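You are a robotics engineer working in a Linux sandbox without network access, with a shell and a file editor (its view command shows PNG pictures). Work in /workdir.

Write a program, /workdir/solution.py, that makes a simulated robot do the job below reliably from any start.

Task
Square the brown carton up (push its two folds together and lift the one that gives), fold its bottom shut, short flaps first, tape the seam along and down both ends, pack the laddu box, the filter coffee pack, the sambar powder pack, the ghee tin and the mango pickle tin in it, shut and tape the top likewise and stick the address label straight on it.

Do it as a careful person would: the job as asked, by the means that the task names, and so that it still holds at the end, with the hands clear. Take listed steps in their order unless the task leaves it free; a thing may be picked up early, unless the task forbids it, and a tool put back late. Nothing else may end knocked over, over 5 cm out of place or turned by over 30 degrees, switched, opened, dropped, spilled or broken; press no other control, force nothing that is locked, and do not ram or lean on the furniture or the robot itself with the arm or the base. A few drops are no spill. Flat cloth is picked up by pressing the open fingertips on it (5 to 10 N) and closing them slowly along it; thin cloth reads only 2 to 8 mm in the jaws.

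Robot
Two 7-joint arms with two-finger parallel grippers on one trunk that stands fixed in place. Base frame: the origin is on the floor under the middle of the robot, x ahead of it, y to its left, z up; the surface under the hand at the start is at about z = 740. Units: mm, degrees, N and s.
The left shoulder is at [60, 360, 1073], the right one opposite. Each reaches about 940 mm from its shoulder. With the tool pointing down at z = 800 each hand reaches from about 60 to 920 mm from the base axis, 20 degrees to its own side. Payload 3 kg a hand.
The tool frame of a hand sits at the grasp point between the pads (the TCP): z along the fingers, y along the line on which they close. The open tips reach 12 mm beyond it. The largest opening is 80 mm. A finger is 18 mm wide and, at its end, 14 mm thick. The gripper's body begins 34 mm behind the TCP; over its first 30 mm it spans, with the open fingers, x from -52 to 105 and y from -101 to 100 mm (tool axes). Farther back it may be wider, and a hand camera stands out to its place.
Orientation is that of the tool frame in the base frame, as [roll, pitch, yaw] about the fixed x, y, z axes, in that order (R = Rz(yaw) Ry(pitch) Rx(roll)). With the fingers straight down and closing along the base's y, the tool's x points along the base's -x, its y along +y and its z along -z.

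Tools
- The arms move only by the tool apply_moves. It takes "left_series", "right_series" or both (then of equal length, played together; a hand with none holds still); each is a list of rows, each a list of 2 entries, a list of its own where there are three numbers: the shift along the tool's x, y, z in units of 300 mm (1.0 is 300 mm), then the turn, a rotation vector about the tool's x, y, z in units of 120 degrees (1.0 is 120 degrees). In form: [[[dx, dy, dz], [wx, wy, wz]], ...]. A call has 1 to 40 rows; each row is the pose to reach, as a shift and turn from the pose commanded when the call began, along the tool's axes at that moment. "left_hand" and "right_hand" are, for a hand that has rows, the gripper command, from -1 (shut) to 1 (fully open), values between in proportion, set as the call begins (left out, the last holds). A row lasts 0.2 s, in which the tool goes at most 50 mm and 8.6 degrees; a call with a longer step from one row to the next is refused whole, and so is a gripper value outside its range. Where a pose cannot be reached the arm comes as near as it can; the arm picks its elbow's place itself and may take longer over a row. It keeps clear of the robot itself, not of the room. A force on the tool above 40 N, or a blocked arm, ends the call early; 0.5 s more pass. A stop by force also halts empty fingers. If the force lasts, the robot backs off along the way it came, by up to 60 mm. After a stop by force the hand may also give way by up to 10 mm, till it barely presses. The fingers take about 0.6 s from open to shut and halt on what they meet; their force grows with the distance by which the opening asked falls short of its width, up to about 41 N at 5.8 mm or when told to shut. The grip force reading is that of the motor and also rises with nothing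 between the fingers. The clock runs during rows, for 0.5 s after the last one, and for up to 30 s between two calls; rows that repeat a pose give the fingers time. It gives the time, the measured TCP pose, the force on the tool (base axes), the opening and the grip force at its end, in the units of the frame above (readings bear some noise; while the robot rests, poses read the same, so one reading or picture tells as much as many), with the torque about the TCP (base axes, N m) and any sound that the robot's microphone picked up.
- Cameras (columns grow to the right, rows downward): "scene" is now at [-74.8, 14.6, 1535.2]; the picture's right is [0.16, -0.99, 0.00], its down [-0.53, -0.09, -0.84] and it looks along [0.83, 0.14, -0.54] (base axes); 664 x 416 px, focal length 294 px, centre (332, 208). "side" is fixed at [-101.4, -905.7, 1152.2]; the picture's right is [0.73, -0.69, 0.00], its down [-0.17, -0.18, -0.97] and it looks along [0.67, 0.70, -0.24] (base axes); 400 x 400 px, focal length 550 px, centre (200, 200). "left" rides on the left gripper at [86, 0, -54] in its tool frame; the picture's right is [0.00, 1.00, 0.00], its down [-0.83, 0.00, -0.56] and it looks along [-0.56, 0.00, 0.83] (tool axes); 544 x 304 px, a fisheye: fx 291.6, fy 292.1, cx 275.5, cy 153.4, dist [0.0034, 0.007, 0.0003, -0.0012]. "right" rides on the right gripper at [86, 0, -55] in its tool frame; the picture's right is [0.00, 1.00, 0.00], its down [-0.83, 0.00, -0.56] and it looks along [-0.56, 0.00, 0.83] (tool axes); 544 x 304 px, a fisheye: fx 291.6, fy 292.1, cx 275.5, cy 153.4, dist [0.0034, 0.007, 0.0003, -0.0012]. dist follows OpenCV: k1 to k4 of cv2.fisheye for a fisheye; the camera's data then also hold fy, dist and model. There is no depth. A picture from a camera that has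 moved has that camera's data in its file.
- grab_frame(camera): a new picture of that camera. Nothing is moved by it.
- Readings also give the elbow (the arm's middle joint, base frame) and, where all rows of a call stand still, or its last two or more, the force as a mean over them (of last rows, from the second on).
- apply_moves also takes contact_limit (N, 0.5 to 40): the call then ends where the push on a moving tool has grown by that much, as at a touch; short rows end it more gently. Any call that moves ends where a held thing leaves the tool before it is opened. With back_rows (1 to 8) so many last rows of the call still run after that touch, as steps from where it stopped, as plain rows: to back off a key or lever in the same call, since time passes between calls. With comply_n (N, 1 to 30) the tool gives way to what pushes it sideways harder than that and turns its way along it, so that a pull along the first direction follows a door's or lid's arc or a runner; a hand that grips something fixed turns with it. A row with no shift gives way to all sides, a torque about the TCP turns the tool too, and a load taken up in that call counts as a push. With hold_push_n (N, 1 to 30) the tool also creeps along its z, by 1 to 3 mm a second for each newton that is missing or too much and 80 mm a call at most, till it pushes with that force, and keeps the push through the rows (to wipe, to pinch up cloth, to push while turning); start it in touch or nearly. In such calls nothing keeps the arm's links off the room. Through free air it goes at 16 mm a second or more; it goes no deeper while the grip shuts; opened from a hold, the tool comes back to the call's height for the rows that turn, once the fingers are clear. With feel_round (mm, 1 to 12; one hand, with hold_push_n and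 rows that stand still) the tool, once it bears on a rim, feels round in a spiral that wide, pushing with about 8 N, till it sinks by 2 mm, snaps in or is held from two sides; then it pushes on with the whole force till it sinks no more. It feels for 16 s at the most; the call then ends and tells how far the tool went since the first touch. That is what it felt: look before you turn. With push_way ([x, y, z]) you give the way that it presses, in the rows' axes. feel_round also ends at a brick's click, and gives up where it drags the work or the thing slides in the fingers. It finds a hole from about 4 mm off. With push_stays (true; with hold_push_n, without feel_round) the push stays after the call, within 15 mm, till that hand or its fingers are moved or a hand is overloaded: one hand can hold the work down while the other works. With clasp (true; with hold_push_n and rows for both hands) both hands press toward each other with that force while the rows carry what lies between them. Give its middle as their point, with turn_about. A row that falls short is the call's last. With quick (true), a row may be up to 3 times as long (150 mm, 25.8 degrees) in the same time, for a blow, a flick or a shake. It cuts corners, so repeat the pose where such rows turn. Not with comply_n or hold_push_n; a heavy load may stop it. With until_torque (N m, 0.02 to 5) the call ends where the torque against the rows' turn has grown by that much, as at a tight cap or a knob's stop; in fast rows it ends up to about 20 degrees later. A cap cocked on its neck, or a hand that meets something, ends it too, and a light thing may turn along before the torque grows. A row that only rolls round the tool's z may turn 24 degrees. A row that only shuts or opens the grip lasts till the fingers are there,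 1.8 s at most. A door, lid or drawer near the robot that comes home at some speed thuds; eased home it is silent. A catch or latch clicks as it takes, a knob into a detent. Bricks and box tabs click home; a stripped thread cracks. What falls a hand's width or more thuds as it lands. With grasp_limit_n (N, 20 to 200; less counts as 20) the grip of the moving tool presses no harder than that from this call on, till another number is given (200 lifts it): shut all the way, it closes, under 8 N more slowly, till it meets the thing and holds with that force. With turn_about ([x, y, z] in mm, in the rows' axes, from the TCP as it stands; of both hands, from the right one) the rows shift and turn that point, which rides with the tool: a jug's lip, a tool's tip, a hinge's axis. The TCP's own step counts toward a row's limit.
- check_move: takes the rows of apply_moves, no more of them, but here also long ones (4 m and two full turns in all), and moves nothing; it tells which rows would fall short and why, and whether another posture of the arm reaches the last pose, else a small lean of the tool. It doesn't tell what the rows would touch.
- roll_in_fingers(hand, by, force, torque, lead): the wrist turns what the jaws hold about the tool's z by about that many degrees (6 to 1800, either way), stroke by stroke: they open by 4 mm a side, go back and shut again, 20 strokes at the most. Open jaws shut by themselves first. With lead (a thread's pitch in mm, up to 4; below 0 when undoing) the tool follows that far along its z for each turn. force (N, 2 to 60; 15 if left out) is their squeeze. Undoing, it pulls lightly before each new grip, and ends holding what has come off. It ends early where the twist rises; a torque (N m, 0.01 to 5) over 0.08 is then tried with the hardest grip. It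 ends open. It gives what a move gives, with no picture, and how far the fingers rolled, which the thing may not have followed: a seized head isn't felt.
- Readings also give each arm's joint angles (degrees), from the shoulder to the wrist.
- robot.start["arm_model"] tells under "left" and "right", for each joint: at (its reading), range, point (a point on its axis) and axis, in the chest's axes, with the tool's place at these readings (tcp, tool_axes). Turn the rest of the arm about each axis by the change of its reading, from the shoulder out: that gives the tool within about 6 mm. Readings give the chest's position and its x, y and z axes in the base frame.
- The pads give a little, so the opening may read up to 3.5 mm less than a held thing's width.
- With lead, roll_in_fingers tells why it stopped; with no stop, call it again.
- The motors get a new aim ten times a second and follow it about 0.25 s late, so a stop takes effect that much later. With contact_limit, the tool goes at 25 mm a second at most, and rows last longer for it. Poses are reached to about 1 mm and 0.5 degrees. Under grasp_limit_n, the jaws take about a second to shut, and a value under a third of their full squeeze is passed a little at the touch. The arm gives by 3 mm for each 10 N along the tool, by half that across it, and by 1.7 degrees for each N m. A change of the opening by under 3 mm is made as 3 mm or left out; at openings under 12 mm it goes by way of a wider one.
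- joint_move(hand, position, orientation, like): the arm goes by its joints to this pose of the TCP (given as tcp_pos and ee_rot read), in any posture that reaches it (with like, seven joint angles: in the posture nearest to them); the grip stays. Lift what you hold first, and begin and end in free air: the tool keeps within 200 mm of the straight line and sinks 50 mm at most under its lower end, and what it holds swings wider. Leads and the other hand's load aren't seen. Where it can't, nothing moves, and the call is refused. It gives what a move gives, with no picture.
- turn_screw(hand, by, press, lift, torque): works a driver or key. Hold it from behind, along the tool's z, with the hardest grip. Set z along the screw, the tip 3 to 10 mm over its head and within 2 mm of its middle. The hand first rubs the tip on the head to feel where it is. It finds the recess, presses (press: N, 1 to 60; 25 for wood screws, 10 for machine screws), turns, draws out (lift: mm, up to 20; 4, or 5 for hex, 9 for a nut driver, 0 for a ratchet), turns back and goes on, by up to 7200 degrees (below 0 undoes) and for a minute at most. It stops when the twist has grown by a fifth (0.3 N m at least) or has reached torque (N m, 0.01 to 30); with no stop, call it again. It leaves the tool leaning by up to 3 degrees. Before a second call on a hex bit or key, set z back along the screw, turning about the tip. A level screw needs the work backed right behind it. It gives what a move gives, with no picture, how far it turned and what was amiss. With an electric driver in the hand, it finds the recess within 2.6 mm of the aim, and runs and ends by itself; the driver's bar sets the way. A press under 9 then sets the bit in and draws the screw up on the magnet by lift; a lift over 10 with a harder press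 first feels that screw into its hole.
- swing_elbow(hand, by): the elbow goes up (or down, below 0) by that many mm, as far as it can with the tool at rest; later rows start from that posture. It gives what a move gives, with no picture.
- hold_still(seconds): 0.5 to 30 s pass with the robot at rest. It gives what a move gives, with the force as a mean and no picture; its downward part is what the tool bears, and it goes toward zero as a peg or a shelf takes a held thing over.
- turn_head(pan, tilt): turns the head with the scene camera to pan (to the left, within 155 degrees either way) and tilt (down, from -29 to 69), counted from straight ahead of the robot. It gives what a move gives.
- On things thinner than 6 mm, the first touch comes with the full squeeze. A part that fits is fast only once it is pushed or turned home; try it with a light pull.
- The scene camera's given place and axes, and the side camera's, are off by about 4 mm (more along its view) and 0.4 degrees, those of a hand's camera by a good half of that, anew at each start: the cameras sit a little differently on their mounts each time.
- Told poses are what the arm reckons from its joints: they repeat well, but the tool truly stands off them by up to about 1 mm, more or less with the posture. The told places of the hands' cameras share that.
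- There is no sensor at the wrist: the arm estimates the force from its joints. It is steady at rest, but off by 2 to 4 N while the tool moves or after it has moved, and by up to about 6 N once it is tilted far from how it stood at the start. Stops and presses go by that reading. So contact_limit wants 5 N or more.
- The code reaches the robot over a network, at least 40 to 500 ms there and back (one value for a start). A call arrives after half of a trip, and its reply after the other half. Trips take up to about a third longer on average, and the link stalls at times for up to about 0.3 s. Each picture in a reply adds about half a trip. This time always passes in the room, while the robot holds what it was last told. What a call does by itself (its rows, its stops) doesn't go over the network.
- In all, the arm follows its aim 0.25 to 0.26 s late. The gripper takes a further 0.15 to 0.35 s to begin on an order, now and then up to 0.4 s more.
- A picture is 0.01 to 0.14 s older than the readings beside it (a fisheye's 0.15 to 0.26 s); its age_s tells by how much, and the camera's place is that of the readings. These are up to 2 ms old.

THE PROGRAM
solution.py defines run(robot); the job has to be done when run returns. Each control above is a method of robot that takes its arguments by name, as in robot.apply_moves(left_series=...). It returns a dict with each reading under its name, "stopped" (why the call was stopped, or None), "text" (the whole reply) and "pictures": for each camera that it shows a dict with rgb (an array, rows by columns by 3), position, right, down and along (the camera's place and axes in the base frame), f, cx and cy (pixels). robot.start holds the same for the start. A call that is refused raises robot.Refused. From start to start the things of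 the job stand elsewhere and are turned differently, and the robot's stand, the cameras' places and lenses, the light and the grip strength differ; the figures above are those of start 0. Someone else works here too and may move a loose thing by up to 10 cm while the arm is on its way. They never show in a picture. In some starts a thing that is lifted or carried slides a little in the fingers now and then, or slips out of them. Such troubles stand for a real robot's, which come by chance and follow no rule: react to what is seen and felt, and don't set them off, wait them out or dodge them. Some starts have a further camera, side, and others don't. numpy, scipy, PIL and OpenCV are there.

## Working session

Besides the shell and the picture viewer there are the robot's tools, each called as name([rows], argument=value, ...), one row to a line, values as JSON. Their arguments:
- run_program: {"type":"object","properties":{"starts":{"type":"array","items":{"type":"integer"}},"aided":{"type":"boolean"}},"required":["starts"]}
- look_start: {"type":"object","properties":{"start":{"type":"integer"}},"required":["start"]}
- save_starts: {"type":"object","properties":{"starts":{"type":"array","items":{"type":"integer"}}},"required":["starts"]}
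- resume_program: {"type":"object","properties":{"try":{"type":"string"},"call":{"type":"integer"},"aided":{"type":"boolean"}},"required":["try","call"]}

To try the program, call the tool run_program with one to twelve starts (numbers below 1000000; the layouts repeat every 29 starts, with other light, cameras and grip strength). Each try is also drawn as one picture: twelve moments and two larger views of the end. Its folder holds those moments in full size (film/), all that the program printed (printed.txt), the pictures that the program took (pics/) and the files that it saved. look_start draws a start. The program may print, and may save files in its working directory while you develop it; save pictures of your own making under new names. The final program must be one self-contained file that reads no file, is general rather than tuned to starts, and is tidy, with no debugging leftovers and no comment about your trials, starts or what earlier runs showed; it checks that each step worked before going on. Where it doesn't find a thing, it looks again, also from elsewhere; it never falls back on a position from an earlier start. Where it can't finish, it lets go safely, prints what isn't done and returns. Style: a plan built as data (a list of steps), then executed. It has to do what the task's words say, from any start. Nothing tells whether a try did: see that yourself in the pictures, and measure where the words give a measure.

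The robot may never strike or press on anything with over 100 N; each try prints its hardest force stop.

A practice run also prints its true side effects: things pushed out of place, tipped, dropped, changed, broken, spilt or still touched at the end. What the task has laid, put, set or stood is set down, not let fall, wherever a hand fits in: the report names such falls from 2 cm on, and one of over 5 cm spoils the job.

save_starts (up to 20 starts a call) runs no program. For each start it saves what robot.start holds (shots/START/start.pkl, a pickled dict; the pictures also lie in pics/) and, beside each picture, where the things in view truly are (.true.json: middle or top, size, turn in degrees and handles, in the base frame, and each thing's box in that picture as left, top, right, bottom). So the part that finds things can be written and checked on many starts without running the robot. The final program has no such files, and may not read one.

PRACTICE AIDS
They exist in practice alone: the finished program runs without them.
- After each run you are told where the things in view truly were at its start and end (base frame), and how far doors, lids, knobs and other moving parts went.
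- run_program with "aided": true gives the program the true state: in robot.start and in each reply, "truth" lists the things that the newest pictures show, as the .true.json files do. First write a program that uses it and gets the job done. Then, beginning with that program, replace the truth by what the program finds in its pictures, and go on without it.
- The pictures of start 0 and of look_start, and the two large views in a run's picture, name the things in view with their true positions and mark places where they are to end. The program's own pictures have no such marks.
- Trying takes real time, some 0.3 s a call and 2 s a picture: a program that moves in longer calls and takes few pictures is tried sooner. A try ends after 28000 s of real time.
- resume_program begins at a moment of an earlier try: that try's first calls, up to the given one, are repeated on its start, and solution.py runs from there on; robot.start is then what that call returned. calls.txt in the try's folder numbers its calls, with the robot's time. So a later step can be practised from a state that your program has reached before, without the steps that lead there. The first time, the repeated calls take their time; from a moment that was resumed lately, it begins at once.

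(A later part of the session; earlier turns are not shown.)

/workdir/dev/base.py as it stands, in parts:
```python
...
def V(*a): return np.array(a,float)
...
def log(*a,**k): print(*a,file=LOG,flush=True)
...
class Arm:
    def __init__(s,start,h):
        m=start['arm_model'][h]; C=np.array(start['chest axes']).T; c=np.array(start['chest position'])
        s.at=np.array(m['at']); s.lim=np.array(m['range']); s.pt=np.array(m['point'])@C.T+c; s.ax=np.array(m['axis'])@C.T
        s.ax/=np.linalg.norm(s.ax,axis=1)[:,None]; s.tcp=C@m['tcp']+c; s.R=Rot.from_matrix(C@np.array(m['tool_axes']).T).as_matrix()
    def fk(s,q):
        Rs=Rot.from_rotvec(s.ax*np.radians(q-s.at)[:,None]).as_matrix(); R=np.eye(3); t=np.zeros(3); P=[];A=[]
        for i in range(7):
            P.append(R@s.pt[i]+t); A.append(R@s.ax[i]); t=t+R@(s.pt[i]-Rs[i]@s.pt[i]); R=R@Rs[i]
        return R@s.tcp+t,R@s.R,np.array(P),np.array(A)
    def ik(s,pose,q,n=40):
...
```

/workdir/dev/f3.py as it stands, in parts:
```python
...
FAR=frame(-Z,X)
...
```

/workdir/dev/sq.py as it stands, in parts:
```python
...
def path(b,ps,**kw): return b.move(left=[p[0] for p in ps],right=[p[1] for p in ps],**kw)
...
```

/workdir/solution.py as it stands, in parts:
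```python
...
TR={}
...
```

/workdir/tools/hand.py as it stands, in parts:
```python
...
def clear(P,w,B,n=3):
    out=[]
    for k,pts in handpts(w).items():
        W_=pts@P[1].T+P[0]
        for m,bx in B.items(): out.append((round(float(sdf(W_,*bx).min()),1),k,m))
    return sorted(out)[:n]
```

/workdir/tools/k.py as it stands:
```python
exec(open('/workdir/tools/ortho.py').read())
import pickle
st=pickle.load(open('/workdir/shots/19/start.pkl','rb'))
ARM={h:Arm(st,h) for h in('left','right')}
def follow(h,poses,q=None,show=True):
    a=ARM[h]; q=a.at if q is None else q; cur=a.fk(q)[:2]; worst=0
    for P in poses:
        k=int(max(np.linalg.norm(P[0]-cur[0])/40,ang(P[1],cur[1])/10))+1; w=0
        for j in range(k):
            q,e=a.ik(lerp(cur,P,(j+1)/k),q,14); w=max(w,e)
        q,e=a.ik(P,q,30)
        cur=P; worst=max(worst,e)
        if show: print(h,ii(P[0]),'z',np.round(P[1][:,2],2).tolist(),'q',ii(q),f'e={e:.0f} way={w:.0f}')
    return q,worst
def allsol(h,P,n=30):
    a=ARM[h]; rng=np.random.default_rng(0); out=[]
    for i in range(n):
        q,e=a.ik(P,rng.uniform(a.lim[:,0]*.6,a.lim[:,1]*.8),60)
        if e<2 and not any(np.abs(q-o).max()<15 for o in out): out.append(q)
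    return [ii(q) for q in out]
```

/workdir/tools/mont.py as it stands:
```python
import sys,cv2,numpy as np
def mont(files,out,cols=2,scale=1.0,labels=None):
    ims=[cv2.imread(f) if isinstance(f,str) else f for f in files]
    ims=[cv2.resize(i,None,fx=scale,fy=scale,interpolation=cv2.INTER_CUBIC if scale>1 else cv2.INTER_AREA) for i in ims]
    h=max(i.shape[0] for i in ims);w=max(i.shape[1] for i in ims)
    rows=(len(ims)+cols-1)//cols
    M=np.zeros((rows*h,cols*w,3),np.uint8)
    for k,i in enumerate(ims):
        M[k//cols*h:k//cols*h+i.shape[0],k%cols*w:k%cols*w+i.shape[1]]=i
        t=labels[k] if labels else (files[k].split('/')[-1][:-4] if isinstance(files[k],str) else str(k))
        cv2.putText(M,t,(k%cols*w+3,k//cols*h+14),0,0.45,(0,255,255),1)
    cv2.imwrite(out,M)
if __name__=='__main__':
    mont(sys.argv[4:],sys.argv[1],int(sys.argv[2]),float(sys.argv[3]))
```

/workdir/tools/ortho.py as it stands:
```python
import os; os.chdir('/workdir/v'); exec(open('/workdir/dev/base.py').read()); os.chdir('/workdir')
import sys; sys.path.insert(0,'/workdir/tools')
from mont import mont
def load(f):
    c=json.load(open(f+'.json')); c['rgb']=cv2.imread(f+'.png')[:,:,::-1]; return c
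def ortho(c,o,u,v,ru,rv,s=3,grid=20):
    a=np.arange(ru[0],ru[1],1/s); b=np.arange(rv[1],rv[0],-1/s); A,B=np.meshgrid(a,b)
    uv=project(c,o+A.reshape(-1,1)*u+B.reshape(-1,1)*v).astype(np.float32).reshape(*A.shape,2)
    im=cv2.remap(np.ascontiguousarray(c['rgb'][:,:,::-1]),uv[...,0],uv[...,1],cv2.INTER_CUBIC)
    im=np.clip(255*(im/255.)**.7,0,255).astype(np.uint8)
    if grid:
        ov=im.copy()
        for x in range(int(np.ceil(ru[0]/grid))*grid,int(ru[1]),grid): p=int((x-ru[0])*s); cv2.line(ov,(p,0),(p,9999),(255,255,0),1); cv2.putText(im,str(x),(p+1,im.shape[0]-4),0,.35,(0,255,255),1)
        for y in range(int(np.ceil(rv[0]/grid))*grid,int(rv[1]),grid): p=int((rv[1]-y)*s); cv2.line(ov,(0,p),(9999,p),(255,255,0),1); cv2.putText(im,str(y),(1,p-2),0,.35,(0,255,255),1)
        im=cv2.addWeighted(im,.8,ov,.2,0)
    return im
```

View /workdir/v/a.png

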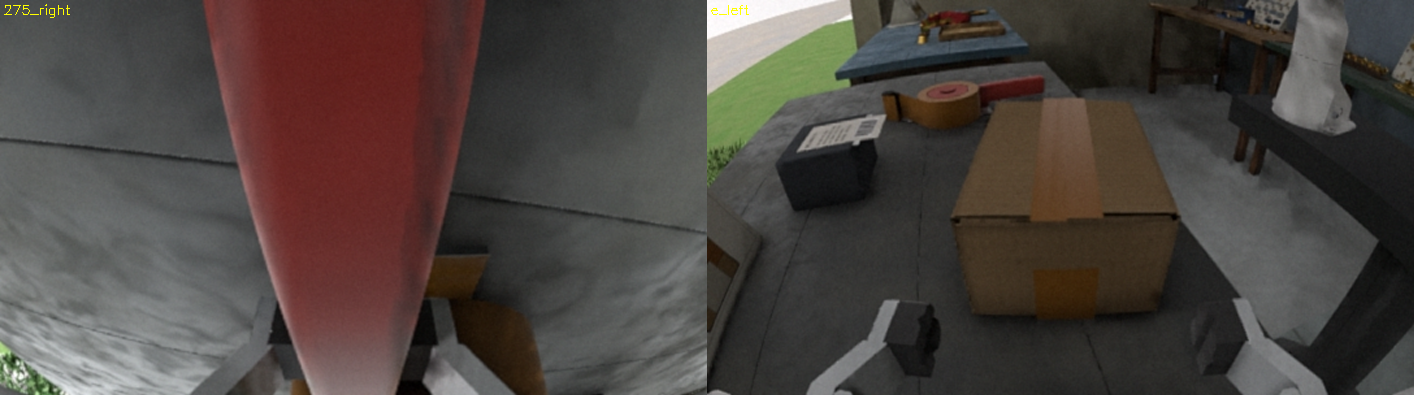

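```bash
mkdir -p /workdir/src; cd /workdir; cat > src/a_geometry.py <<'E'
"""Square a flat carton up, tape its bottom, pack it, tape its top and label it.

Lengths are in mm, angles in degrees. PLAN, near the end, lists the steps.
"""
from typing import NamedTuple

import cv2
import numpy as np
from scipy.spatial.transform import Rotation

# ------------------------------------------------------------------ geometry

X, Y, Z = np.eye(3)
HANDS = ("left", "right")
TABLE = 740.0


class Trouble(Exception):
    """A step did not do what it should."""


def vec(*values):
    return np.array(values, float)


def unit(v):
    return np.asarray(v, float) / np.linalg.norm(v)


def sin(degrees):
    return np.sin(np.radians(degrees))


def cos(degrees):
    return np.cos(np.radians(degrees))


def wrap(degrees, period=360):
    return (degrees + period / 2) % period - period / 2


def rot(axis, degrees):
    return Rotation.from_rotvec(unit(axis) * np.radians(degrees)).as_matrix()


def axes(z, x):
    """The orientation with this z axis and about this x axis."""
    z = unit(z)
    x = unit(x - np.dot(x, z) * z)
    return np.column_stack([x, np.cross(z, x), z])


def turn_between(a, b):
    """The rotation vector, in degrees and in the axes of a, that leads from a to b."""
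    return np.degrees(Rotation.from_matrix(a.T @ b).as_rotvec())


class Pose(NamedTuple):
    p: np.ndarray
    R: np.ndarray

    def __matmul__(self, other):
        return Pose(self.at(other.p), self.R @ other.R)

    def at(self, points):
        return self.p + np.asarray(points, float) @ self.R.T

    def local(self, points):
        return (np.asarray(points, float) - self.p) @ self.R

    def inverse(self):
        return Pose(-self.p @ self.R, self.R.T)

    def moved(self, x=0, y=0, z=0):
        return Pose(self.p + vec(x, y, z), self.R)

    def level(self, z):
        return Pose(vec(self.p[0], self.p[1], z), self.R)

    def towards(self, other, share):
        turn = np.radians(turn_between(self.R, other.R)) * share
        return Pose(self.p + (other.p - self.p) * share, self.R @ Rotation.from_rotvec(turn).as_matrix())

    def gap(self, other):
        return np.linalg.norm(self.p - other.p), np.linalg.norm(turn_between(self.R, other.R))

    @property
    def yaw(self):
        return np.degrees(np.arctan2(self.R[1, 0], self.R[0, 0]))


def spot(x, y, yaw=0, z=TABLE):
    """An upright frame, by default on the table."""
    return Pose(vec(x, y, z), rot(Z, yaw))


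def block(xs, ys, zs):
    return np.array([(x, y, z) for x in xs for y in ys for z in zs], float)


def drum(x, y, radius, zs):
    return np.array([(x + radius * cos(a), y + radius * sin(a), z) for a in range(0, 360, 15) for z in zs])


DOWN = axes(-Z, -X)
E
cat > src/b_vision.py <<'E'

# -------------------------------------------------------------------- vision


def ramp(value, low, high):
    return np.clip((value - low) / (high - low), 0, 1)


class Colour(NamedTuple):
    """A range of hues with a least saturation; with white, very bright grey counts too."""
    hues: tuple
    saturation: float
    white: float = 0.0

    def share(self, hsv):
        hue, saturation, value = cv2.split(hsv)
        low, high = self.hues
        inside = (high - low) / 2 - np.abs(wrap(hue - (low + high) / 2))
        tinted = ramp(inside, -4, 4) * ramp(saturation / self.saturation, 0.5, 1.5) * ramp(value, 0.12, 0.25)
        return np.maximum(tinted, self.white * ramp(value, 1.4, 2.0) * ramp(saturation, 0.35, 0.2))


class Picture:
    """A camera's picture, scaled so that the table is grey with a brightness of 1."""

    def __init__(self, data, hidden=(), grey=None):
        self.eye = np.array(data["position"], float)
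        self.axes = np.array([data["right"], data["down"], data["along"]], float)
        self.focal = vec(data["f"], data.get("fy", data["f"]))
        self.middle = vec(data["cx"], data["cy"])
        self.dist = data["dist"] if data.get("model") == "fisheye" else None
        rgb = np.asarray(data["rgb"], np.float32)
        self.clear = np.ones(rgb.shape[:2], np.uint8)
        for solid in hidden:
            cv2.fillConvexPoly(self.clear, cv2.convexHull(self.project(solid).astype(np.int32)), 0)
        self.grey = self.table_colour(rgb) if grey is None else grey
        self.rgb = rgb / self.grey

    def project(self, points):
        local = (points - self.eye) @ self.axes.T
        radius = np.hypot(local[..., 0], local[..., 1]) + 1e-9
        angle = np.arctan2(radius, local[..., 2])
        if self.dist is None:
            stretch = np.tan(np.minimum(angle, 1.5))
        else:
            stretch = angle * np.polyval([*self.dist[::-1], 1], angle ** 2)
        return self.middle + self.focal * local[..., :2] * (stretch / radius)[..., None]

    def sample(self, points, image=None):
        """The colours at a grid of points, and which of the points are in view."""
        pixels = self.project(points).astype(np.float32)
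        colours = cv2.remap(self.rgb if image is None else image, pixels, None, cv2.INTER_LINEAR)
        return colours, cv2.remap(self.clear.astype(np.float32), pixels, None, cv2.INTER_LINEAR) > 0.99

    def table_colour(self, rgb):
        colours, seen = self.sample(block(range(580, 1000, 6), range(-600, 300, 6), [TABLE])[None], rgb)
        logs = np.log(colours[seen] + 1)
        tints = logs - logs.mean(1, keepdims=True)
        alike = np.ones(len(logs), bool)
        for width in (0.2, 0.1, 0.06):
            alike = np.linalg.norm(tints - np.median(tints[alike], 0), axis=1) < width
        return np.exp(np.median(tints[alike], 0) + np.median(logs[alike])).astype(np.float32)


class Overhead:
    """A picture cast on a level plane: a square map about a centre, step mm to the pixel."""

    def __init__(self, picture, centre, reach, step):
        self.eye, self.step = picture.eye, step
        self.corner = centre - vec(reach, reach, 0)
        ticks = np.arange(0, 2 * reach, step)
        self.points = self.corner + np.dstack([*np.meshgrid(ticks, ticks), np.zeros((len(ticks),) * 2)])
        rgb, self.seen = picture.sample(self.points)
        self.hsv = cv2.cvtColor(rgb, cv2.COLOR_RGB2HSV)

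    def outline(self, solids):
        """The mask of the pixels that these convex solids cover."""
        mask = np.zeros(self.seen.shape, np.uint8)
        for solid in solids:
            rays = solid - self.eye
            cast = self.eye + rays * ((self.corner[2] - self.eye[2]) / np.minimum(rays[:, 2:], -20))
            pixels = np.round((cast - self.corner)[:, :2] / self.step * 16).astype(np.int32)
            cv2.fillConvexPoly(mask, cv2.convexHull(pixels), 1, shift=4)
        return mask


class Shape(NamedTuple):
    """How a thing looks: parts(*joints) lists its convex solids, each with its colour."""
    parts: object
    reach: float
    height: float
    joints: tuple = ()


class Sighting(NamedTuple):
    frame: Pose
    joints: tuple
    match: float
    seen: float


def climb(score, start, steps, rounds=6):
    """Maximise score by steps along each coordinate, halved from round to round."""
    best, value = np.array(start, float), score(start)
    for size in 0.5 ** np.arange(rounds):
        improved = True
        while improved:
            improved = False
            for step in np.vstack([np.diag(steps), -np.diag(steps)]) * size:
                while (new := score(best + step)) > value + 1e-6:
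                    best, value, improved = best + step, new, True
    return best


def fit(pictures, shape, guess, margin=40, step=1.0):
    """Slide, turn and bend the shape from a guess until its outline best covers its colours."""
    centre = guess.at(vec(0, 0, shape.height))
    maps = [Overhead(picture, centre, shape.reach + margin, step) for picture in pictures]
    colours = {colour for colour, _ in shape.parts(*shape.joints)}
    evidence = [(view, colour, ((2 * colour.share(view.hsv) - 1) * view.seen).astype(np.float32))
                for view in maps for colour in colours]

    def masks(values):
        frame, parts = spot(*values[:3], guess.p[2]), shape.parts(*values[3:])
        for view, colour, votes in evidence:
            yield view, votes, view.outline([frame.at(solid) for own, solid in parts if own == colour])

    def score(values):
        return sum(float(votes[mask > 0].sum()) for _, votes, mask in masks(values))

    stride = 8 * step
    values = climb(score, [*guess.p[:2], guess.yaw, *shape.joints],
                   [stride, stride, min(8, 60 * stride / shape.reach)] + [10] * len(shape.joints))
    inner, outer, seen = [], [], []
    band = np.ones((2 * round(7 / step) + 1,) * 2, np.uint8)
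    for view, votes, mask in masks(values):
        inner.append(votes[(mask > 0) & view.seen])
        outer.append(votes[(cv2.dilate(mask, band) > mask) & view.seen])
        seen.append(len(inner[-1]) / max(1, mask.sum()))
    inner, outer = np.concatenate(inner), np.concatenate(outer)
    match = (inner.mean() - outer.mean()) / 2 if len(inner) and len(outer) else 0.0
    return Sighting(spot(*values[:3], guess.p[2]), tuple(values[3:]), match, max(seen))


def patches(picture, colour, height, least):
    """Frames on the table under the patches of a colour, x along each, the largest first."""
    view = Overhead(picture, vec(780, -150, TABLE + height), 640, 2.0)
    on_table = view.seen & (np.abs(view.points[..., 0] - 760) < 260)
    mask = ((colour._replace(white=0).share(view.hsv) > 0.5) & on_table).astype(np.uint8)
    mask = cv2.morphologyEx(mask, cv2.MORPH_CLOSE, np.ones((3, 3), np.uint8))
    mask = cv2.morphologyEx(mask, cv2.MORPH_OPEN, np.ones((4, 4), np.uint8))
    found = []
    for contour in sorted(cv2.findContours(mask, cv2.RETR_EXTERNAL, cv2.CHAIN_APPROX_SIMPLE)[0],
                          key=cv2.contourArea, reverse=True)[:4]:
        middle, (length, width), yaw = cv2.minAreaRect(contour)
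        if cv2.contourArea(contour) * view.step ** 2 > least:
            found.append(spot(*(view.corner[:2] + vec(*middle) * view.step), wrap(yaw + 90 * (width > length), 180)))
    return found
E
cat > tools/off.py <<'E'
import sys,glob,json,pickle,time,os
sys.path.insert(0,'/workdir/tools')
from mont import mont
for f in sorted(glob.glob('/workdir/src/[a-y]_*.py')): exec(compile(open(f).read(),f,'exec'))
np.set_printoptions(precision=1,suppress=True,linewidth=200)
def ii(a): return '['+','.join(str(int(round(x))) for x in a)+']'
def raw(f):
    c=json.load(open(f+'.json')); c['rgb']=cv2.imread(f+'.png')[:,:,::-1]; return c
CAM=Pose(vec(86,0,-54.5),np.column_stack([Y,vec(-.826,0,-.5635),vec(-.5635,0,.826)]))
def load(f,w=80,grey=None):
    c=raw(f); hid=[]
    if c.get('model')=='fisheye':
        T=Pose(np.array(c['position']),np.array([c['right'],c['down'],c['along']]).T)@CAM.inverse()
        hid=[T.at(np.vstack([block((-13,13),(s*(w/2-3),s*(w/2+18)),(-9,15)),block((-15,15),(s*(w/2+3),s*(w/2+32)),(-34,))])) for s in (1,-1)]
    return Picture(c,hid,grey)
def truth(n):
    T={}
    for f in glob.glob(f'/workdir/shots/{n}/pics/*.true.json'):
        d=json.load(open(f))
        for t in (d if isinstance(d,list) else d['things']): T[t['name']]=t
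    return T
def draw(pic,shape,s,step=1.0,margin=30):
    v=Overhead(pic,s.frame.at(vec(0,0,shape.height)),shape.reach+margin,step)
    im=cv2.cvtColor(v.hsv,cv2.COLOR_HSV2BGR); im=np.clip(im*80,0,255).astype(np.uint8); im[~v.seen]//=3
    parts=shape.parts(*(s.joints or shape.joints))
    for col in {c for c,_ in parts}:
        m=v.outline([s.frame.at(p) for c,p in parts if c==col]); cv2.drawContours(im,cv2.findContours(m,cv2.RETR_LIST,1)[0],-1,(255,255,0),1)
    return im
E
cat > /tmp/t1.py <<'E'
exec(open('/workdir/tools/off.py').read())
S={}
for n in range(29):
    T=truth(n)
    for cam in ('left','right','scene'):
        p=load(f'/workdir/shots/{n}/pics/000_{cam}')
        for name in ('brown carton','laddu box','filter coffee pack','sambar powder pack','ghee tin','mango pickle tin','address label'):
            if name not in T: continue
            t=T[name]; F=spot(*t['centre'][:2],t['yaw'],t['foot_top_z'][1]); sx,sy=t['size'][:2]; k=.3 if 'tin' in name else .42
            c,seen=p.sample(F.at(block(np.linspace(-k,k,15)*sx,np.linspace(-k,k,15)*sy,[0]))[None])
            if seen.mean()<.95: continue
            h=cv2.cvtColor(c,cv2.COLOR_RGB2HSV)[seen]; h[:,0]=wrap(h[:,0])
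            S.setdefault((name,cam=='scene'),[]).append(np.median(h,0))
        S.setdefault(('grey',cam=='scene'),[]).append(p.grey/100)
np.set_printoptions(precision=2)
for k,v in sorted(S.items()): v=np.array(v); print(k,len(v),*[np.percentile(v[:,i],[0,10,50,90,100]) for i in range(3)])
E
python3 /tmp/t1.py
```

```text
('address label', False) 35 [-9.91  0.32 13.75 20.96 24.83] [0.02 0.02 0.04 0.05 0.05] [2.29 2.44 2.54 2.73 2.97]
('address label', True) 29 [-43.03 -21.18  14.58  32.43  81.75] [0.01 0.01 0.03 0.04 0.05] [0.47 1.01 1.6  2.54 2.64]
('brown carton', False) 52 [30.46 30.63 30.89 31.19 31.43] [0.41 0.42 0.42 0.43 0.43] [1.34 1.44 1.5  1.56 1.73]
('brown carton', True) 29 [30.59 30.7  30.84 31.09 31.28] [0.41 0.42 0.42 0.43 0.44] [1.38 1.41 1.46 1.5  1.53]
('filter coffee pack', False) 55 [128.85 132.27 134.96 137.49 139.35] [0.13 0.14 0.17 0.52 0.65] [0.96 1.01 1.52 1.65 1.77]
('filter coffee pack', True) 29 [124.41 134.34 135.67 138.2  140.57] [0.15 0.15 0.16 0.17 0.24] [1.33 1.46 1.56 1.64 1.67]
('ghee tin', False) 52 [37.81 38.66 39.61 40.59 40.98] [0.34 0.37 0.43 0.46 0.55] [2.27 2.32 2.41 2.49 2.7 ]
('ghee tin', True) 29 [36.97 37.35 38.42 39.45 40.1 ] [0.3  0.34 0.41 0.43 0.44] [1.95 2.1  2.26 2.37 2.53]
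('grey', False) 58 [0.55 0.6  0.66 0.76 0.99] [0.55 0.61 0.67 0.76 0.99] [0.54 0.59 0.67 0.76 0.98]
('grey', True) 29 [0.55 0.6  0.69 0.73 0.76] [0.55 0.62 0.69 0.74 0.79] [0.52 0.61 0.67 0.74 0.8 ]
('laddu box', False) 33 [-17.37 -16.07 -15.03 -13.49 -12.61] [0.29 0.35 0.46 0.6  0.67] [1.84 1.96 2.13 2.28 2.38]
('laddu box', True) 29 [-15.64 -13.55 -12.56 -11.52 -10.04] [0.33 0.38 0.49 0.52 0.53] [1.88 1.95 1.99 2.16 2.23]
('mango pickle tin', False) 36 [-2.28 -1.52 -0.01  5.01  6.21] [0.24 0.28 0.36 0.63 0.76] [1.45 1.62 2.02 2.13 2.16]
('mango pickle tin', True) 29 [-1.12 -0.35  0.62  6.12  7.05] [0.24 0.29 0.34 0.67 0.75] [1.38 1.51 1.91 2.08 2.16]
('sambar powder pack', False) 52 [10.38 11.2  12.45 13.72 21.87] [0.3  0.32 0.42 0.49 0.85] [1.97 2.27 2.37 2.51 2.62]
('sambar powder pack', True) 29 [13.55 15.74 20.75 21.3  22.37] [0.44 0.55 0.8  0.83 0.88] [1.56 1.84 1.97 2.09 2.39]
```

```bash
cd /workdir; cat > src/c_things.py <<'E'

# -------------------------------------------------------------------- things

CARD = Colour((25, 38), 0.2)
RED = Colour((-9, 9), 0.15)
ROLL = Colour((-9, 36), 0.2)
PAPER = Colour((0, -20), 1.0, white=1.0)

HALF_WIDTH, HALF_LENGTH, FLAP = 77, 112, 75
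LOW_RIM, HIGH_RIM = 103.0, 176.5


class Good(NamedTuple):
    """A thing to pack: its size, colour, place in the carton and how the hand leans there."""
    name: str
    size: tuple
    colour: Colour
    place: tuple
    lean: float
    slant: float
    lift: float

    @property
    def round(self):
        return self.size[0] == self.size[1]

    @property
    def shape(self):
        length, width, height = self.size
        solid = (drum(0, 0, width / 2, (0, height)) if self.round
                 else block((-length / 2, length / 2), (-width / 2, width / 2), (0, height)))
        return Shape(lambda: [(self.colour, solid)], length / 2 + 20, height)


GOODS = (
    Good("laddu box", (110, 55, 35), Colour((-32, -7), 0.15, 0.8), (6, -43, 0), 20, 20, 10),
    Good("filter coffee pack", (90, 50, 36), Colour((115, 170), 0.09, 0.8), (6, 38, 0), 20, -16, 14),
    Good("sambar powder pack", (85, 50, 30), Colour((7, 26), 0.2, 0.8), (6, 38, 36), 17, -12, 2),
    Good("ghee tin", (54, 54, 40), Colour((35, 58), 0.2, 1.0), (-24, -43, 35), 5, 8, 2),
    Good("mango pickle tin", (54, 54, 40), Colour((-8, 9), 0.15, 1.0), (34, -43, 35), 25, 10, 4),
)

FLAT_CARTON = Shape(lambda: [(CARD, block((-125.5, 125.5), (-185, 185), (0, 9)))], 230, 9)
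TAPE_GUN = Shape(lambda: [(RED, block((-118, 16), (-11, 11), (18, 40))),
                          (ROLL, drum(73, 25, 55, (4, 56))),
                          (ROLL, drum(177, -33, 12, (4, 54)))], 190, 40)
LABEL = Shape(lambda: [(PAPER, block((-57, 57), (-38, 38), (0,)))], 70, 0)
E
cat > /tmp/t2.py <<'E'
exec(open('/workdir/tools/off.py').read())
T=truth(19); ims=[]
for n in (19,3,13,0,22,9):
    p=load(f'/workdir/shots/{n}/pics/000_right')
    best=max((fit([p],TAPE_GUN,c@spot(0,0,a,0)@spot(50,0,0,0),step=1.5) for c in patches(p,RED,40,1200) for a in (0,180)),key=lambda s:s.match)
    best=fit([p],TAPE_GUN,best.frame,step=.7)
    print(n,best.frame.at(vec(-58,0,0)),best.frame.yaw,best.match,best.seen)
    im=draw(p,TAPE_GUN,best,.7); ims.append(im[150:450,80:])
mont(ims,'/workdir/v/a.png',3,1)
E
time python3 /tmp/t2.py
```

```text
19 [ 648.1 -527.3  740. ] 9.765161223160591 0.7494694 1.0
3 [1086.9  204.7  740. ] -93.9078947368421 0.61774856 0.00024174230270531614
13 [ 903.5 -764.1  740. ] 145.0815789473684 0.8138703 0.36785898699713654
0 [ 687.8 -555.3  740. ] 13.981458613747046 0.73671246 1.0
22 [ 651.5 -527.4  740. ] 10.457301129792867 0.74118555 1.0
9 [ 708.5 -557.6  740. ] 22.409987158524363 0.6240434 0.9893351486271841
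real	0m3.435s
user	0m3.519s
sys	0m0.172s
```

View /workdir/v/a.png

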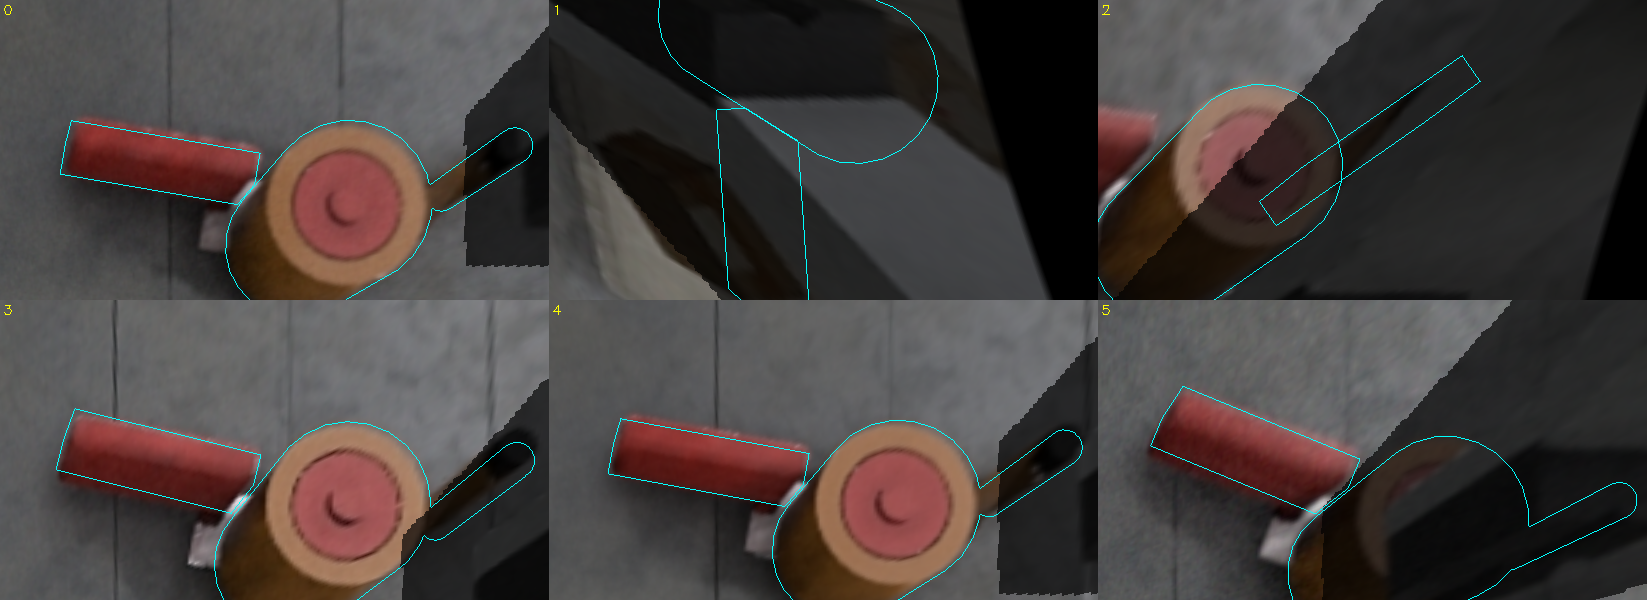

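```bash
cd /workdir; cat > /tmp/t3.py <<'E'
exec(open('/workdir/tools/k.py').read())
exec(open('/workdir/dev/f3.py').read().split('def getK')[0].split('FAR=')[0]); FAR=frame(-Z,X)
import glob
def truth(n):
    T={}
    for f in glob.glob(f'/workdir/shots/{n}/pics/*.true.json'):
        d=json.load(open(f))
        for t in (d if isinstance(d,list) else d['things']): T[t['name']]=t
    return T
a=ARM['left']; q0,_=follow('left',[(V(620,200,1000),rot(Z,-90)@DOWN),(V(620,200,1000),rot(Y,-20)@FAR)],show=False); print(ii(q0))
for n in range(16):
    T=truth(n); s=f'{n:2d}'
    for name,lean in (('laddu box',20),('filter coffee pack',20),('sambar powder pack',17),('ghee tin',5),('mango pickle tin',25)):
        t=T[name]; p=V(*t['centre'][:2],775); yaw=t['yaw'] if 'tin' not in name else -14
        R=rot(Z,yaw)@rot(Y,-lean)@FAR
        q,e=follow('left',[(p+150*Z,R),(p,R)],q0,show=False)
        s+=f" | {ii(p[:2])}{yaw:4.0f} l{.242*(p[0]-660)+.97*(p[1]+190):.0f} d{np.hypot(p[0]-60,p[1]-360):.0f}"+(f" E{e:.0f}" if e>1 else '')+(f" q7={q[6]:.0f}" if not -200<q[6]<110 else '')
    print(s,'| lab',ii(T['address label']['centre'][:2]),T['address label']['yaw']+90)
E
python3 /tmp/t3.py
```

```text
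[12,4,4,131,-13,26,-153]
 0 | [623,234]   3 l402 d577 | [640,134] -11 l309 d622 | [863,215]  23 l442 d816 | [741,135] -14 l335 d717 | [884,97] -14 l333 d865 | lab [912,-229] -17.0
 1 | [633,288]   5 l457 d578 | [658,123]  -9 l303 d643 | [823,266]  -9 l482 d769 | [758,144] -14 l348 d731 | [868,174] -14 l403 d829 | lab [894,-286] 4.0
 2 | [645,296]  11 l468 d588 | [660,121]  -2 l302 d646 | [839,240] -23 l460 d788 | [753,148] -14 l350 d725 | [843,135] -14 l360 d815 | lab [901,-281] -28.0
 3 | [655,303]  23 l477 d598 | [652,180] -22 l357 d619 | [797,273]  -3 l482 d742 | [795,98] -14 l312 d780 | [866,195] -14 l423 d823 | lab [897,-261] 2.0
 4 | [702,211] -15 l399 d659 | [702,62]  18 l255 d708 | [827,226]  -6 l444 d779 | [804,50] -14 l268 d806 | [881,113] -14 l347 d857 | lab [963,-311] -28.0
 5 | [629,221]  -1 l391 d586 | [651,107]   5 l286 d643 | [868,180]  28 l409 d828 | [756,130] -14 l334 d733 | [889,64] -14 l302 d880 E48 | lab [914,-191] -17.0
 6 | [612,271]   4 l436 d559 | [630,131]   6 l304 d614 | [757,293] -29 l492 d700 E1 q7=-209 | [782,161] -14 l370 d749 | [879,143] -14 l376 d847 | lab [959,-299] -14.0
 7 | [640,273]  21 l444 d586 | [645,107]   4 l284 d637 | [819,269] -13 l484 d764 | [747,169] -14 l369 d713 | [841,146] -14 l370 d810 | lab [897,-246] -4.0
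 8 | [622,257]  33 l424 d571 | [617,112]  15 l283 d610 | [824,225]  23 l442 d776 | [766,112] -14 l319 d748 | [852,111] -14 l338 d830 | lab [944,-317] 20.0
 9 | [657,213]  -1 l390 d615 | [613,106]  -2 l276 d609 | [813,245] -13 l459 d762 | [715,109] -14 l303 d701 | [843,130] -14 l355 d816 | lab [903,-305] 8.0
10 | [612,207]   2 l373 d573 | [662,105]  -3 l287 d654 | [751,248]  13 l447 d700 | [760,122] -14 l327 d739 | [834,119] -14 l342 d811 | lab [914,-266] -16.0
11 | [632,244] -22 l414 d584 | [650,126]  24 l304 d635 | [850,185] -13 l410 d809 | [764,86] -14 l293 d755 | [842,85] -14 l311 d829 | lab [929,-324] 14.0
12 | [624,279] -32 l446 d570 E14 q7=-203 | [612,155] -26 l323 d589 | [771,253]  -9 l457 d719 | [762,81] -14 l288 d755 | [854,137] -14 l364 d825 | lab [891,-285] -5.0
13 | [649,26]  18 l207 d677 | [606,-88] -13 l86 d706 | [790,79]  -3 l292 d782 | [768,-72] -14 l141 d829 E51 | [887,-29] -14 l211 d914 E185 | lab [914,-451] -13.0
14 | [638,293]  16 l463 d582 | [636,132] -25 l307 d619 | [809,205] -29 l419 d765 | [756,110] -14 l314 d740 | [831,88] -14 l311 d818 | lab [946,-286] -2.0
15 | [630,240]   2 l410 d582 | [630,130]   2 l303 d615 | [775,240]   2 l445 d725 | [755,135] -14 l338 d731 | [850,135] -14 l361 d821 | lab [920,-310] 0.0
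```

```bash
cd /workdir; cat > /tmp/t4.py <<'E'
exec(open('/workdir/tools/k.py').read())
FAR=frame(-Z,X)
a=ARM['left']; q0,_=follow('left',[(V(620,200,1000),rot(Z,-90)@DOWN),(V(620,200,1000),rot(Y,-20)@FAR)],show=False)
print(a.lim.tolist())
p,R,P,A=a.fk(a.at); print([ii(R.T@(x-p)) for x in P[4:]], P[:4].round())
for lean in (5,15,25,35,45):
  for hd,yaw in ((-20,-14),(-20,-20),(-25,-25),(-25,0)):
    q=q0;last=None
    for d in range(740,1000,5):
        p=V(60+d*np.cos(np.radians(hd)),360+d*np.sin(np.radians(hd)),777); R=rot(Z,yaw)@rot(Y,-lean)@FAR
        if last is None: q,e=follow('left',[(p,R)],q,show=False)
        q,e=a.ik((p,R),q,30)
        if e>1: break
        last=d,ii(q),round(np.linalg.norm(a.fk(q)[2][5]-V(60,360,1073)))
    print(lean,hd,yaw,last)
E
python3 /tmp/t4.py
```

```text
[[-164.0, 164.0], [-99.0, 99.0], [-164.0, 164.0], [6.0, 174.0], [-164.0, 164.0], [-33.0, 179.0], [-209.0, 119.0]]
['[86,16,-207]', '[86,16,-207]', '[0,0,-100]'] [[  60.  360. 1073.]
 [  60.  360. 1073.]
 [ -16.  368. 1380.]
 [  63.  351. 1400.]]
5 -20 -14 (815, '[19,77,4,38,-5,60,-172]', 716)
5 -20 -20 (815, '[18,77,4,38,-4,60,-179]', 716)
5 -25 -25 (815, '[23,77,4,38,-5,60,-179]', 716)
5 -25 0 (815, '[24,78,4,35,-6,62,-153]', 717)
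15 -20 -14 (845, '[19,79,4,37,-7,49,-171]', 717)
15 -20 -20 (845, '[18,79,4,38,-5,48,-179]', 716)
15 -25 -25 (845, '[23,79,5,38,-6,48,-178]', 716)
15 -25 0 (840, '[25,78,3,38,-12,50,-148]', 716)
25 -20 -14 (870, '[19,83,4,34,-9,38,-169]', 718)
25 -20 -20 (870, '[18,83,5,35,-6,38,-178]', 718)
25 -25 -25 (870, '[23,83,5,35,-7,38,-178]', 718)
25 -25 0 (865, '[26,84,2,31,-18,43,-144]', 719)
35 -20 -14 (885, '[18,84,4,36,-15,25,-165]', 717)
35 -20 -20 (885, '[17,84,6,37,-10,24,-176]', 716)
35 -25 -25 (885, '[22,84,7,37,-11,24,-176]', 717)
35 -25 0 (880, '[26,85,0,32,-28,33,-134]', 719)
45 -20 -14 (895, '[18,90,4,30,-22,15,-159]', 719)
45 -20 -20 (895, '[16,90,8,32,-15,14,-174]', 719)
45 -25 -25 (895, '[21,90,9,32,-16,14,-173]', 719)
45 -25 0 (890, '[26,89,-2,28,-40,27,-122]', 719)
```

```bash
cd /workdir; cat > src/d_body.py <<'E'

# --------------------------------------------------------------------- robot

HOME = {"left": Pose(vec(600, 130, 1150), DOWN), "right": Pose(vec(600, -340, 1150), DOWN)}
HOME_JOINTS = {"left": [-20, 10, 0, 105, 0, 65, -20], "right": [0, 0, 0, 115, 0, 65, 0]}
SHOULDER = {"left": vec(60, 360), "right": vec(60, -360)}
CAMERA = Pose(vec(86, 0, -54.5), axes(vec(-0.56, 0, 0.83), Y))


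class Body:
    """The robot, moved along poses that are given in the base frame."""

    def __init__(self, robot):
        self.robot = robot
        self.reply = robot.start
        self.aim = {hand: self.pose(hand) for hand in HANDS}
        self.grey = {}

    def pose(self, hand):
        turn = Rotation.from_euler("xyz", self.reply[hand + "_ee_rot"], degrees=True)
        return Pose(vec(*self.reply[hand + "_tcp_pos"]), turn.as_matrix())

    def force(self, hand):
        return vec(*self.reply[hand + "_force"])

    def width(self, hand):
        return self.reply[hand + "_grip_width"]

    def heard(self, sound):
        return any(line.startswith("heard") and sound in line for line in self.reply["text"].splitlines())

    def move(self, left=None, right=None, jaws=None, mm=40, deg=8, hold=0, **options):
        """Take each hand through its pose or list of poses, by at most mm and deg a row.

        jaws is the opening of the hands that move, or one for each by name.
        Tells whether a contact_limit was met; any other stop is trouble.
        """
        ways = {hand: [self.aim[hand]] + (way if isinstance(way, list) else [way])
                for hand, way in zip(HANDS, (left, right)) if way is not None}
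        legs = max(len(way) for way in ways.values())
        ways = {hand: way + way[-1:] * (legs - len(way)) for hand, way in ways.items()}
        rows = []
        for leg in range(1, legs):
            gaps = np.array([way[leg - 1].gap(way[leg]) for way in ways.values()])
            count = max(1, int(np.ceil((gaps / (mm, deg)).max() - 1e-6)))
            rows += [{hand: way[leg - 1].towards(way[leg], (i + 1) / count) for hand, way in ways.items()}
                     for i in range(count)]
        rows += rows[-1:] * hold
        if jaws is not None:
            openings = jaws if isinstance(jaws, dict) else dict.fromkeys(ways, jaws)
            options.update({hand + "_hand": float(opening) / 40 - 1 for hand, opening in openings.items()})
        for first in range(0, len(rows), 40):
            if self.play(rows[first:first + 40], options):
                return True
        return False

    def play(self, rows, options):
        series = {}
        for hand in rows[0]:
            origin = self.aim[hand]
            series[hand + "_series"] = [[(origin.local(row[hand].p) / 300).tolist(),
                                         (turn_between(origin.R, row[hand].R) / 120).tolist()] for row in rows]
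        self.reply = self.robot.apply_moves(**series, **options)
        self.aim.update(rows[-1])
        stopped = self.reply["stopped"]
        short = [hand for hand in rows[0] if max(np.divide(self.aim[hand].gap(self.pose(hand)), (25, 12))) > 1]
        if stopped or short:
            self.aim = {hand: self.pose(hand) for hand in HANDS}
        if stopped and not ("contact_limit" in options and "contact" in stopped):
            raise Trouble(f"the arm stopped: {stopped}")
        if short and not stopped:
            raise Trouble(f"the {short[0]} hand fell short of its pose")
        return bool(stopped)

    def move_both(self, frame, pairs, **options):
        """Take both hands through pairs of poses that are given in a frame."""
        return self.move(*([frame @ pair[i] for pair in pairs] for i in (0, 1)), **options)

    def grip(self, hand, opening, hold=3, **options):
        self.move(**{hand: self.aim[hand]}, jaws=opening, hold=hold, **options)

    def go_home(self, *hands):
        """Bring raised hands to their rest over the table, with the arms in their usual posture."""
        for hand in hands or HANDS:
            euler = Rotation.from_matrix(HOME[hand].R).as_euler("xyz", degrees=True)
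            self.reply = self.robot.joint_move(hand=hand, position=HOME[hand].p.tolist(),
                                               orientation=euler.tolist(), like=HOME_JOINTS[hand])
            self.aim[hand] = HOME[hand]
            if self.reply["stopped"]:
                self.aim[hand] = self.pose(hand)
                raise Trouble(f"the arm stopped: {self.reply['stopped']}")

    def picture(self, camera):
        data = self.robot.grab_frame(camera=camera)["pictures"][camera]
        fingers = []
        if camera in HANDS:
            half = self.width(camera) / 2
            finger = np.vstack([block((-13, 13), (half - 3, half + 18), (-9, 15)),
                                block((-15, 15), (half + 3, half + 32), (-34,))])
            fingers = [self.pose(camera).at(finger * (1, side, 1)) for side in (1, -1)]
        picture = Picture(data, fingers, self.grey.get(camera))
        self.grey[camera] = picture.grey
        return picture


def viewing(target, distance, heading=0, slant=24):
    """The pose from which a hand's camera sees the target, slant degrees off the vertical."""
    turn = rot(Z, heading) @ rot(Y, 24 - slant)
    eye = target + turn @ vec(-sin(24), 0, cos(24)) * distance
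    return Pose(eye - turn @ DOWN @ CAMERA.p, turn @ DOWN)
E
cat > dev/shim.py <<'E'

# ---- development shim
import pickle,json,time,os,traceback,sys
np.set_printoptions(precision=1,suppress=True,linewidth=200)
LOG=open('log.txt','w'); TR={}; CNT=[0]
def log(*a): print(*a,file=LOG,flush=True)
def ii(a): return '['+','.join(str(int(round(x))) for x in a)+']'
def angs():
    c=TR.get('brown carton')
    s=f"C{ii(c['centre'])}{c['yaw']+90:.0f}"+(f"t{c['tilt']}" if c['tilt'] not in(0,90) else '')+' ' if c else ''
    return s+' '.join(''.join(w[0] for w in n.split()[2:])+f"={t['now']:.0f}" for n,t in sorted(FRESH.items()) if 'now' in t and abs(t['now'])>2 and abs(t['now']-90)>1.5 and 'back wall' not in n and 'right wall' not in n)
FRESH={}
class Proxy:
    def __init__(s,r): s._r=r; s.start=r.start; s.Refused=r.Refused
    def __getattr__(s,name):
        def call(**kw):
            try: r=getattr(s._r,name)(**kw)
            except s.Refused as e: log('REFUSED',name,e); raise
            CNT[0]+=1
            if 'truth' in r and name=='grab_frame' : FRESH.clear(); FRESH.update({t['name']:t for t in r['truth']}); TR.update(FRESH)
            elif 'truth' in r: FRESH.clear(); FRESH.update({t['name']:t for t in r['truth']}); TR.update(FRESH)
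            if name=='joint_move': h=kw['hand']; log(f"#{CNT[0]} J{h[0]}",ii(r[h+'_joint angles']),r['stopped'] or '')
            if name=='grab_frame' and 'truth' in r: json.dump(r['truth'],open(f'truth_{CNT[0]:03d}.json','w'))
            if name=='grab_frame':
                p=r['pictures'][kw['camera']]; nm=f"p{CNT[0]:03d}_{kw['camera']}"; cv2.imwrite(nm+'.png',p['rgb'][:,:,::-1])
                d={k:np.asarray(v).tolist() for k,v in p.items() if k!='rgb'}; b=JOB[0].body; d['grey']=np.asarray(b.grey.get(kw['camera'],[])).tolist(); d['w']=b.reply.get(kw['camera']+'_grip_width',80); json.dump(d,open(nm+'.json','w'))
            return r
        return call
_play=Body.play
def play(s,rows,options):
    t=time.time(); n=CNT[0]
    try: return _play(s,rows,options)
    finally:
        if CNT[0]>n:
            r=s.reply; line=f"#{CNT[0]}"
            for h in HANDS:
                F=s.force(h)
                if h not in rows[0]:
                    if np.linalg.norm(F)>8: line+=f" ({h[0]}F{ii(F)})"
                    continue
                P=s.pose(h); e,ea=P.gap(rows[-1][h])
                line+=f" {h[0].upper()}{ii(P.p)}"+(f" e{ii(P.p-rows[-1][h].p)}/{ea:.0f}" if e>3 or ea>1.5 else '')+(f" F{ii(F)}" if np.linalg.norm(F)>4 else '')+(f" w{s.width(h):.1f}" if h+'_hand' in options else '')+(f" q{ii(r[h+'_joint angles'])}" if ea>4 or e>12 else '')
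            extra=[l for l in r['text'].split('\n') if not l.startswith(('clock','left_','right_','chest','head ','head:','pictures','truth','left joints','right joints','stops so','stopped in'))]
            log(line,'|',angs(),(r['stopped'] or '')[:90],*[e[:160].replace('rip, ','r') for e in extra])
Body.play=play
_fit=fit
def fit(pictures,shape,guess,*a,**k):
    s=_fit(pictures,shape,guess,*a,**k); FITS.append(s); return s
FITS=[]; JOB=[None]
def note(*a): log('  ',*a)
def print(*a,**k):
    import builtins
    builtins.print(*a,**k)
    if 'file' not in k: builtins.print('!!',*a,file=LOG,flush=True)
def snap(cams=('scene','side')):
    for c in cams:
        try: JOB[0].body.robot.grab_frame(camera=c)
        except Exception as e: pass
def dump(o):
    if isinstance(o,Pose): return ('Pose',o.p,o.R)
    if isinstance(o,Sighting): return ('Sighting',)+tuple(dump(x) for x in o)
    if isinstance(o,dict): return {k:dump(v) for k,v in o.items()}
    return o
def undump(o):
    if isinstance(o,tuple) and o and isinstance(o[0],str) and o[0] in('Pose','Sighting'): return globals()[o[0]](*[undump(x) for x in o[1:]])
    if isinstance(o,dict): return {k:undump(v) for k,v in o.items()}
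    return o
def mark(job,name):
    log(f'=== {name} @{CNT[0]} t={job.body.reply["clock"]:.0f} real={time.time()-T0:.0f}')
    st=dict(n=CNT[0],TR=TR,job=dump({k:v for k,v in vars(job).items() if k!='body'}),body=dump({k:v for k,v in vars(job.body).items() if k not in('robot','reply')}))
    pickle.dump(st,open(f'state_{CNT[0]:03d}.pkl','wb')); open('marks.txt','a').write(f'{CNT[0]} {name}\n')
T0=time.time()
def begin(robot):
    job=Job(Proxy(robot)); JOB[0]=job; cfg=json.load(open('/workdir/dev/cfg.json')); first=None
    if robot.start['clock']>0:
        st=pickle.load(open(cfg['state'],'rb')); CNT[0]=st['n']; TR.update(st['TR']); vars(job).update(undump(st['job'])); vars(job.body).update(undump(st['body'])); first=cfg['first']
    return job,cfg,first
E
cat > mk.sh <<'E'
#!/bin/bash
# mk.sh [experiment] : solution.py = src + shim + runner or experiment
cd /workdir; cat src/[a-z]_*.py dev/shim.py dev/${1:-runner}.py > solution.py; python3 -m py_compile solution.py
E
echo '{}' > dev/cfg.json
cat > dev/x1.py <<'E'
class Job:
    def __init__(s,r): s.body=Body(r)
def run(robot):
    job,cfg,first=begin(robot); b=job.body
    b.go_home(); b.grip('left',80)
    for c in ('left','right','scene'): b.picture(c)
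    g=vec(740,-505,770)
    for d,h,s in ((330,0,24),(260,0,10),(260,-50,24),(260,50,24),(260,90,45),(260,-80,45),(200,10,45)):
        b.move(right=viewing(g,d,h,s)); b.picture('right')
    g=vec(920,-310,815)
    for d,h,s in ((200,0,24),(200,0,40),(150,0,35)):
        b.move(right=viewing(g,d,h,s)); b.picture('right')
    b.move(left=Pose(vec(600,130,1000),rot(Z,-90)@DOWN)); b.move(left=Pose(vec(600,130,1000),axes(-Z,X))); b.go_home()
    try: b.move(right=Pose(vec(600,-400,700),DOWN),contact_limit=6)
    except Trouble as e: log(e)
    log(b.reply['stopped'])
E
./mk.sh x1; python3 - <<'E'
exec(open('/workdir/tools/k.py').read())
for h,p in (('left',V(600,130,1150)),('right',V(600,-340,1150))): print(ii(follow(h,[(p,DOWN)],show=False)[0]))
E
```

```text
[18,4,5,101,0,74,23]
[2,-4,0,111,0,72,2]
```

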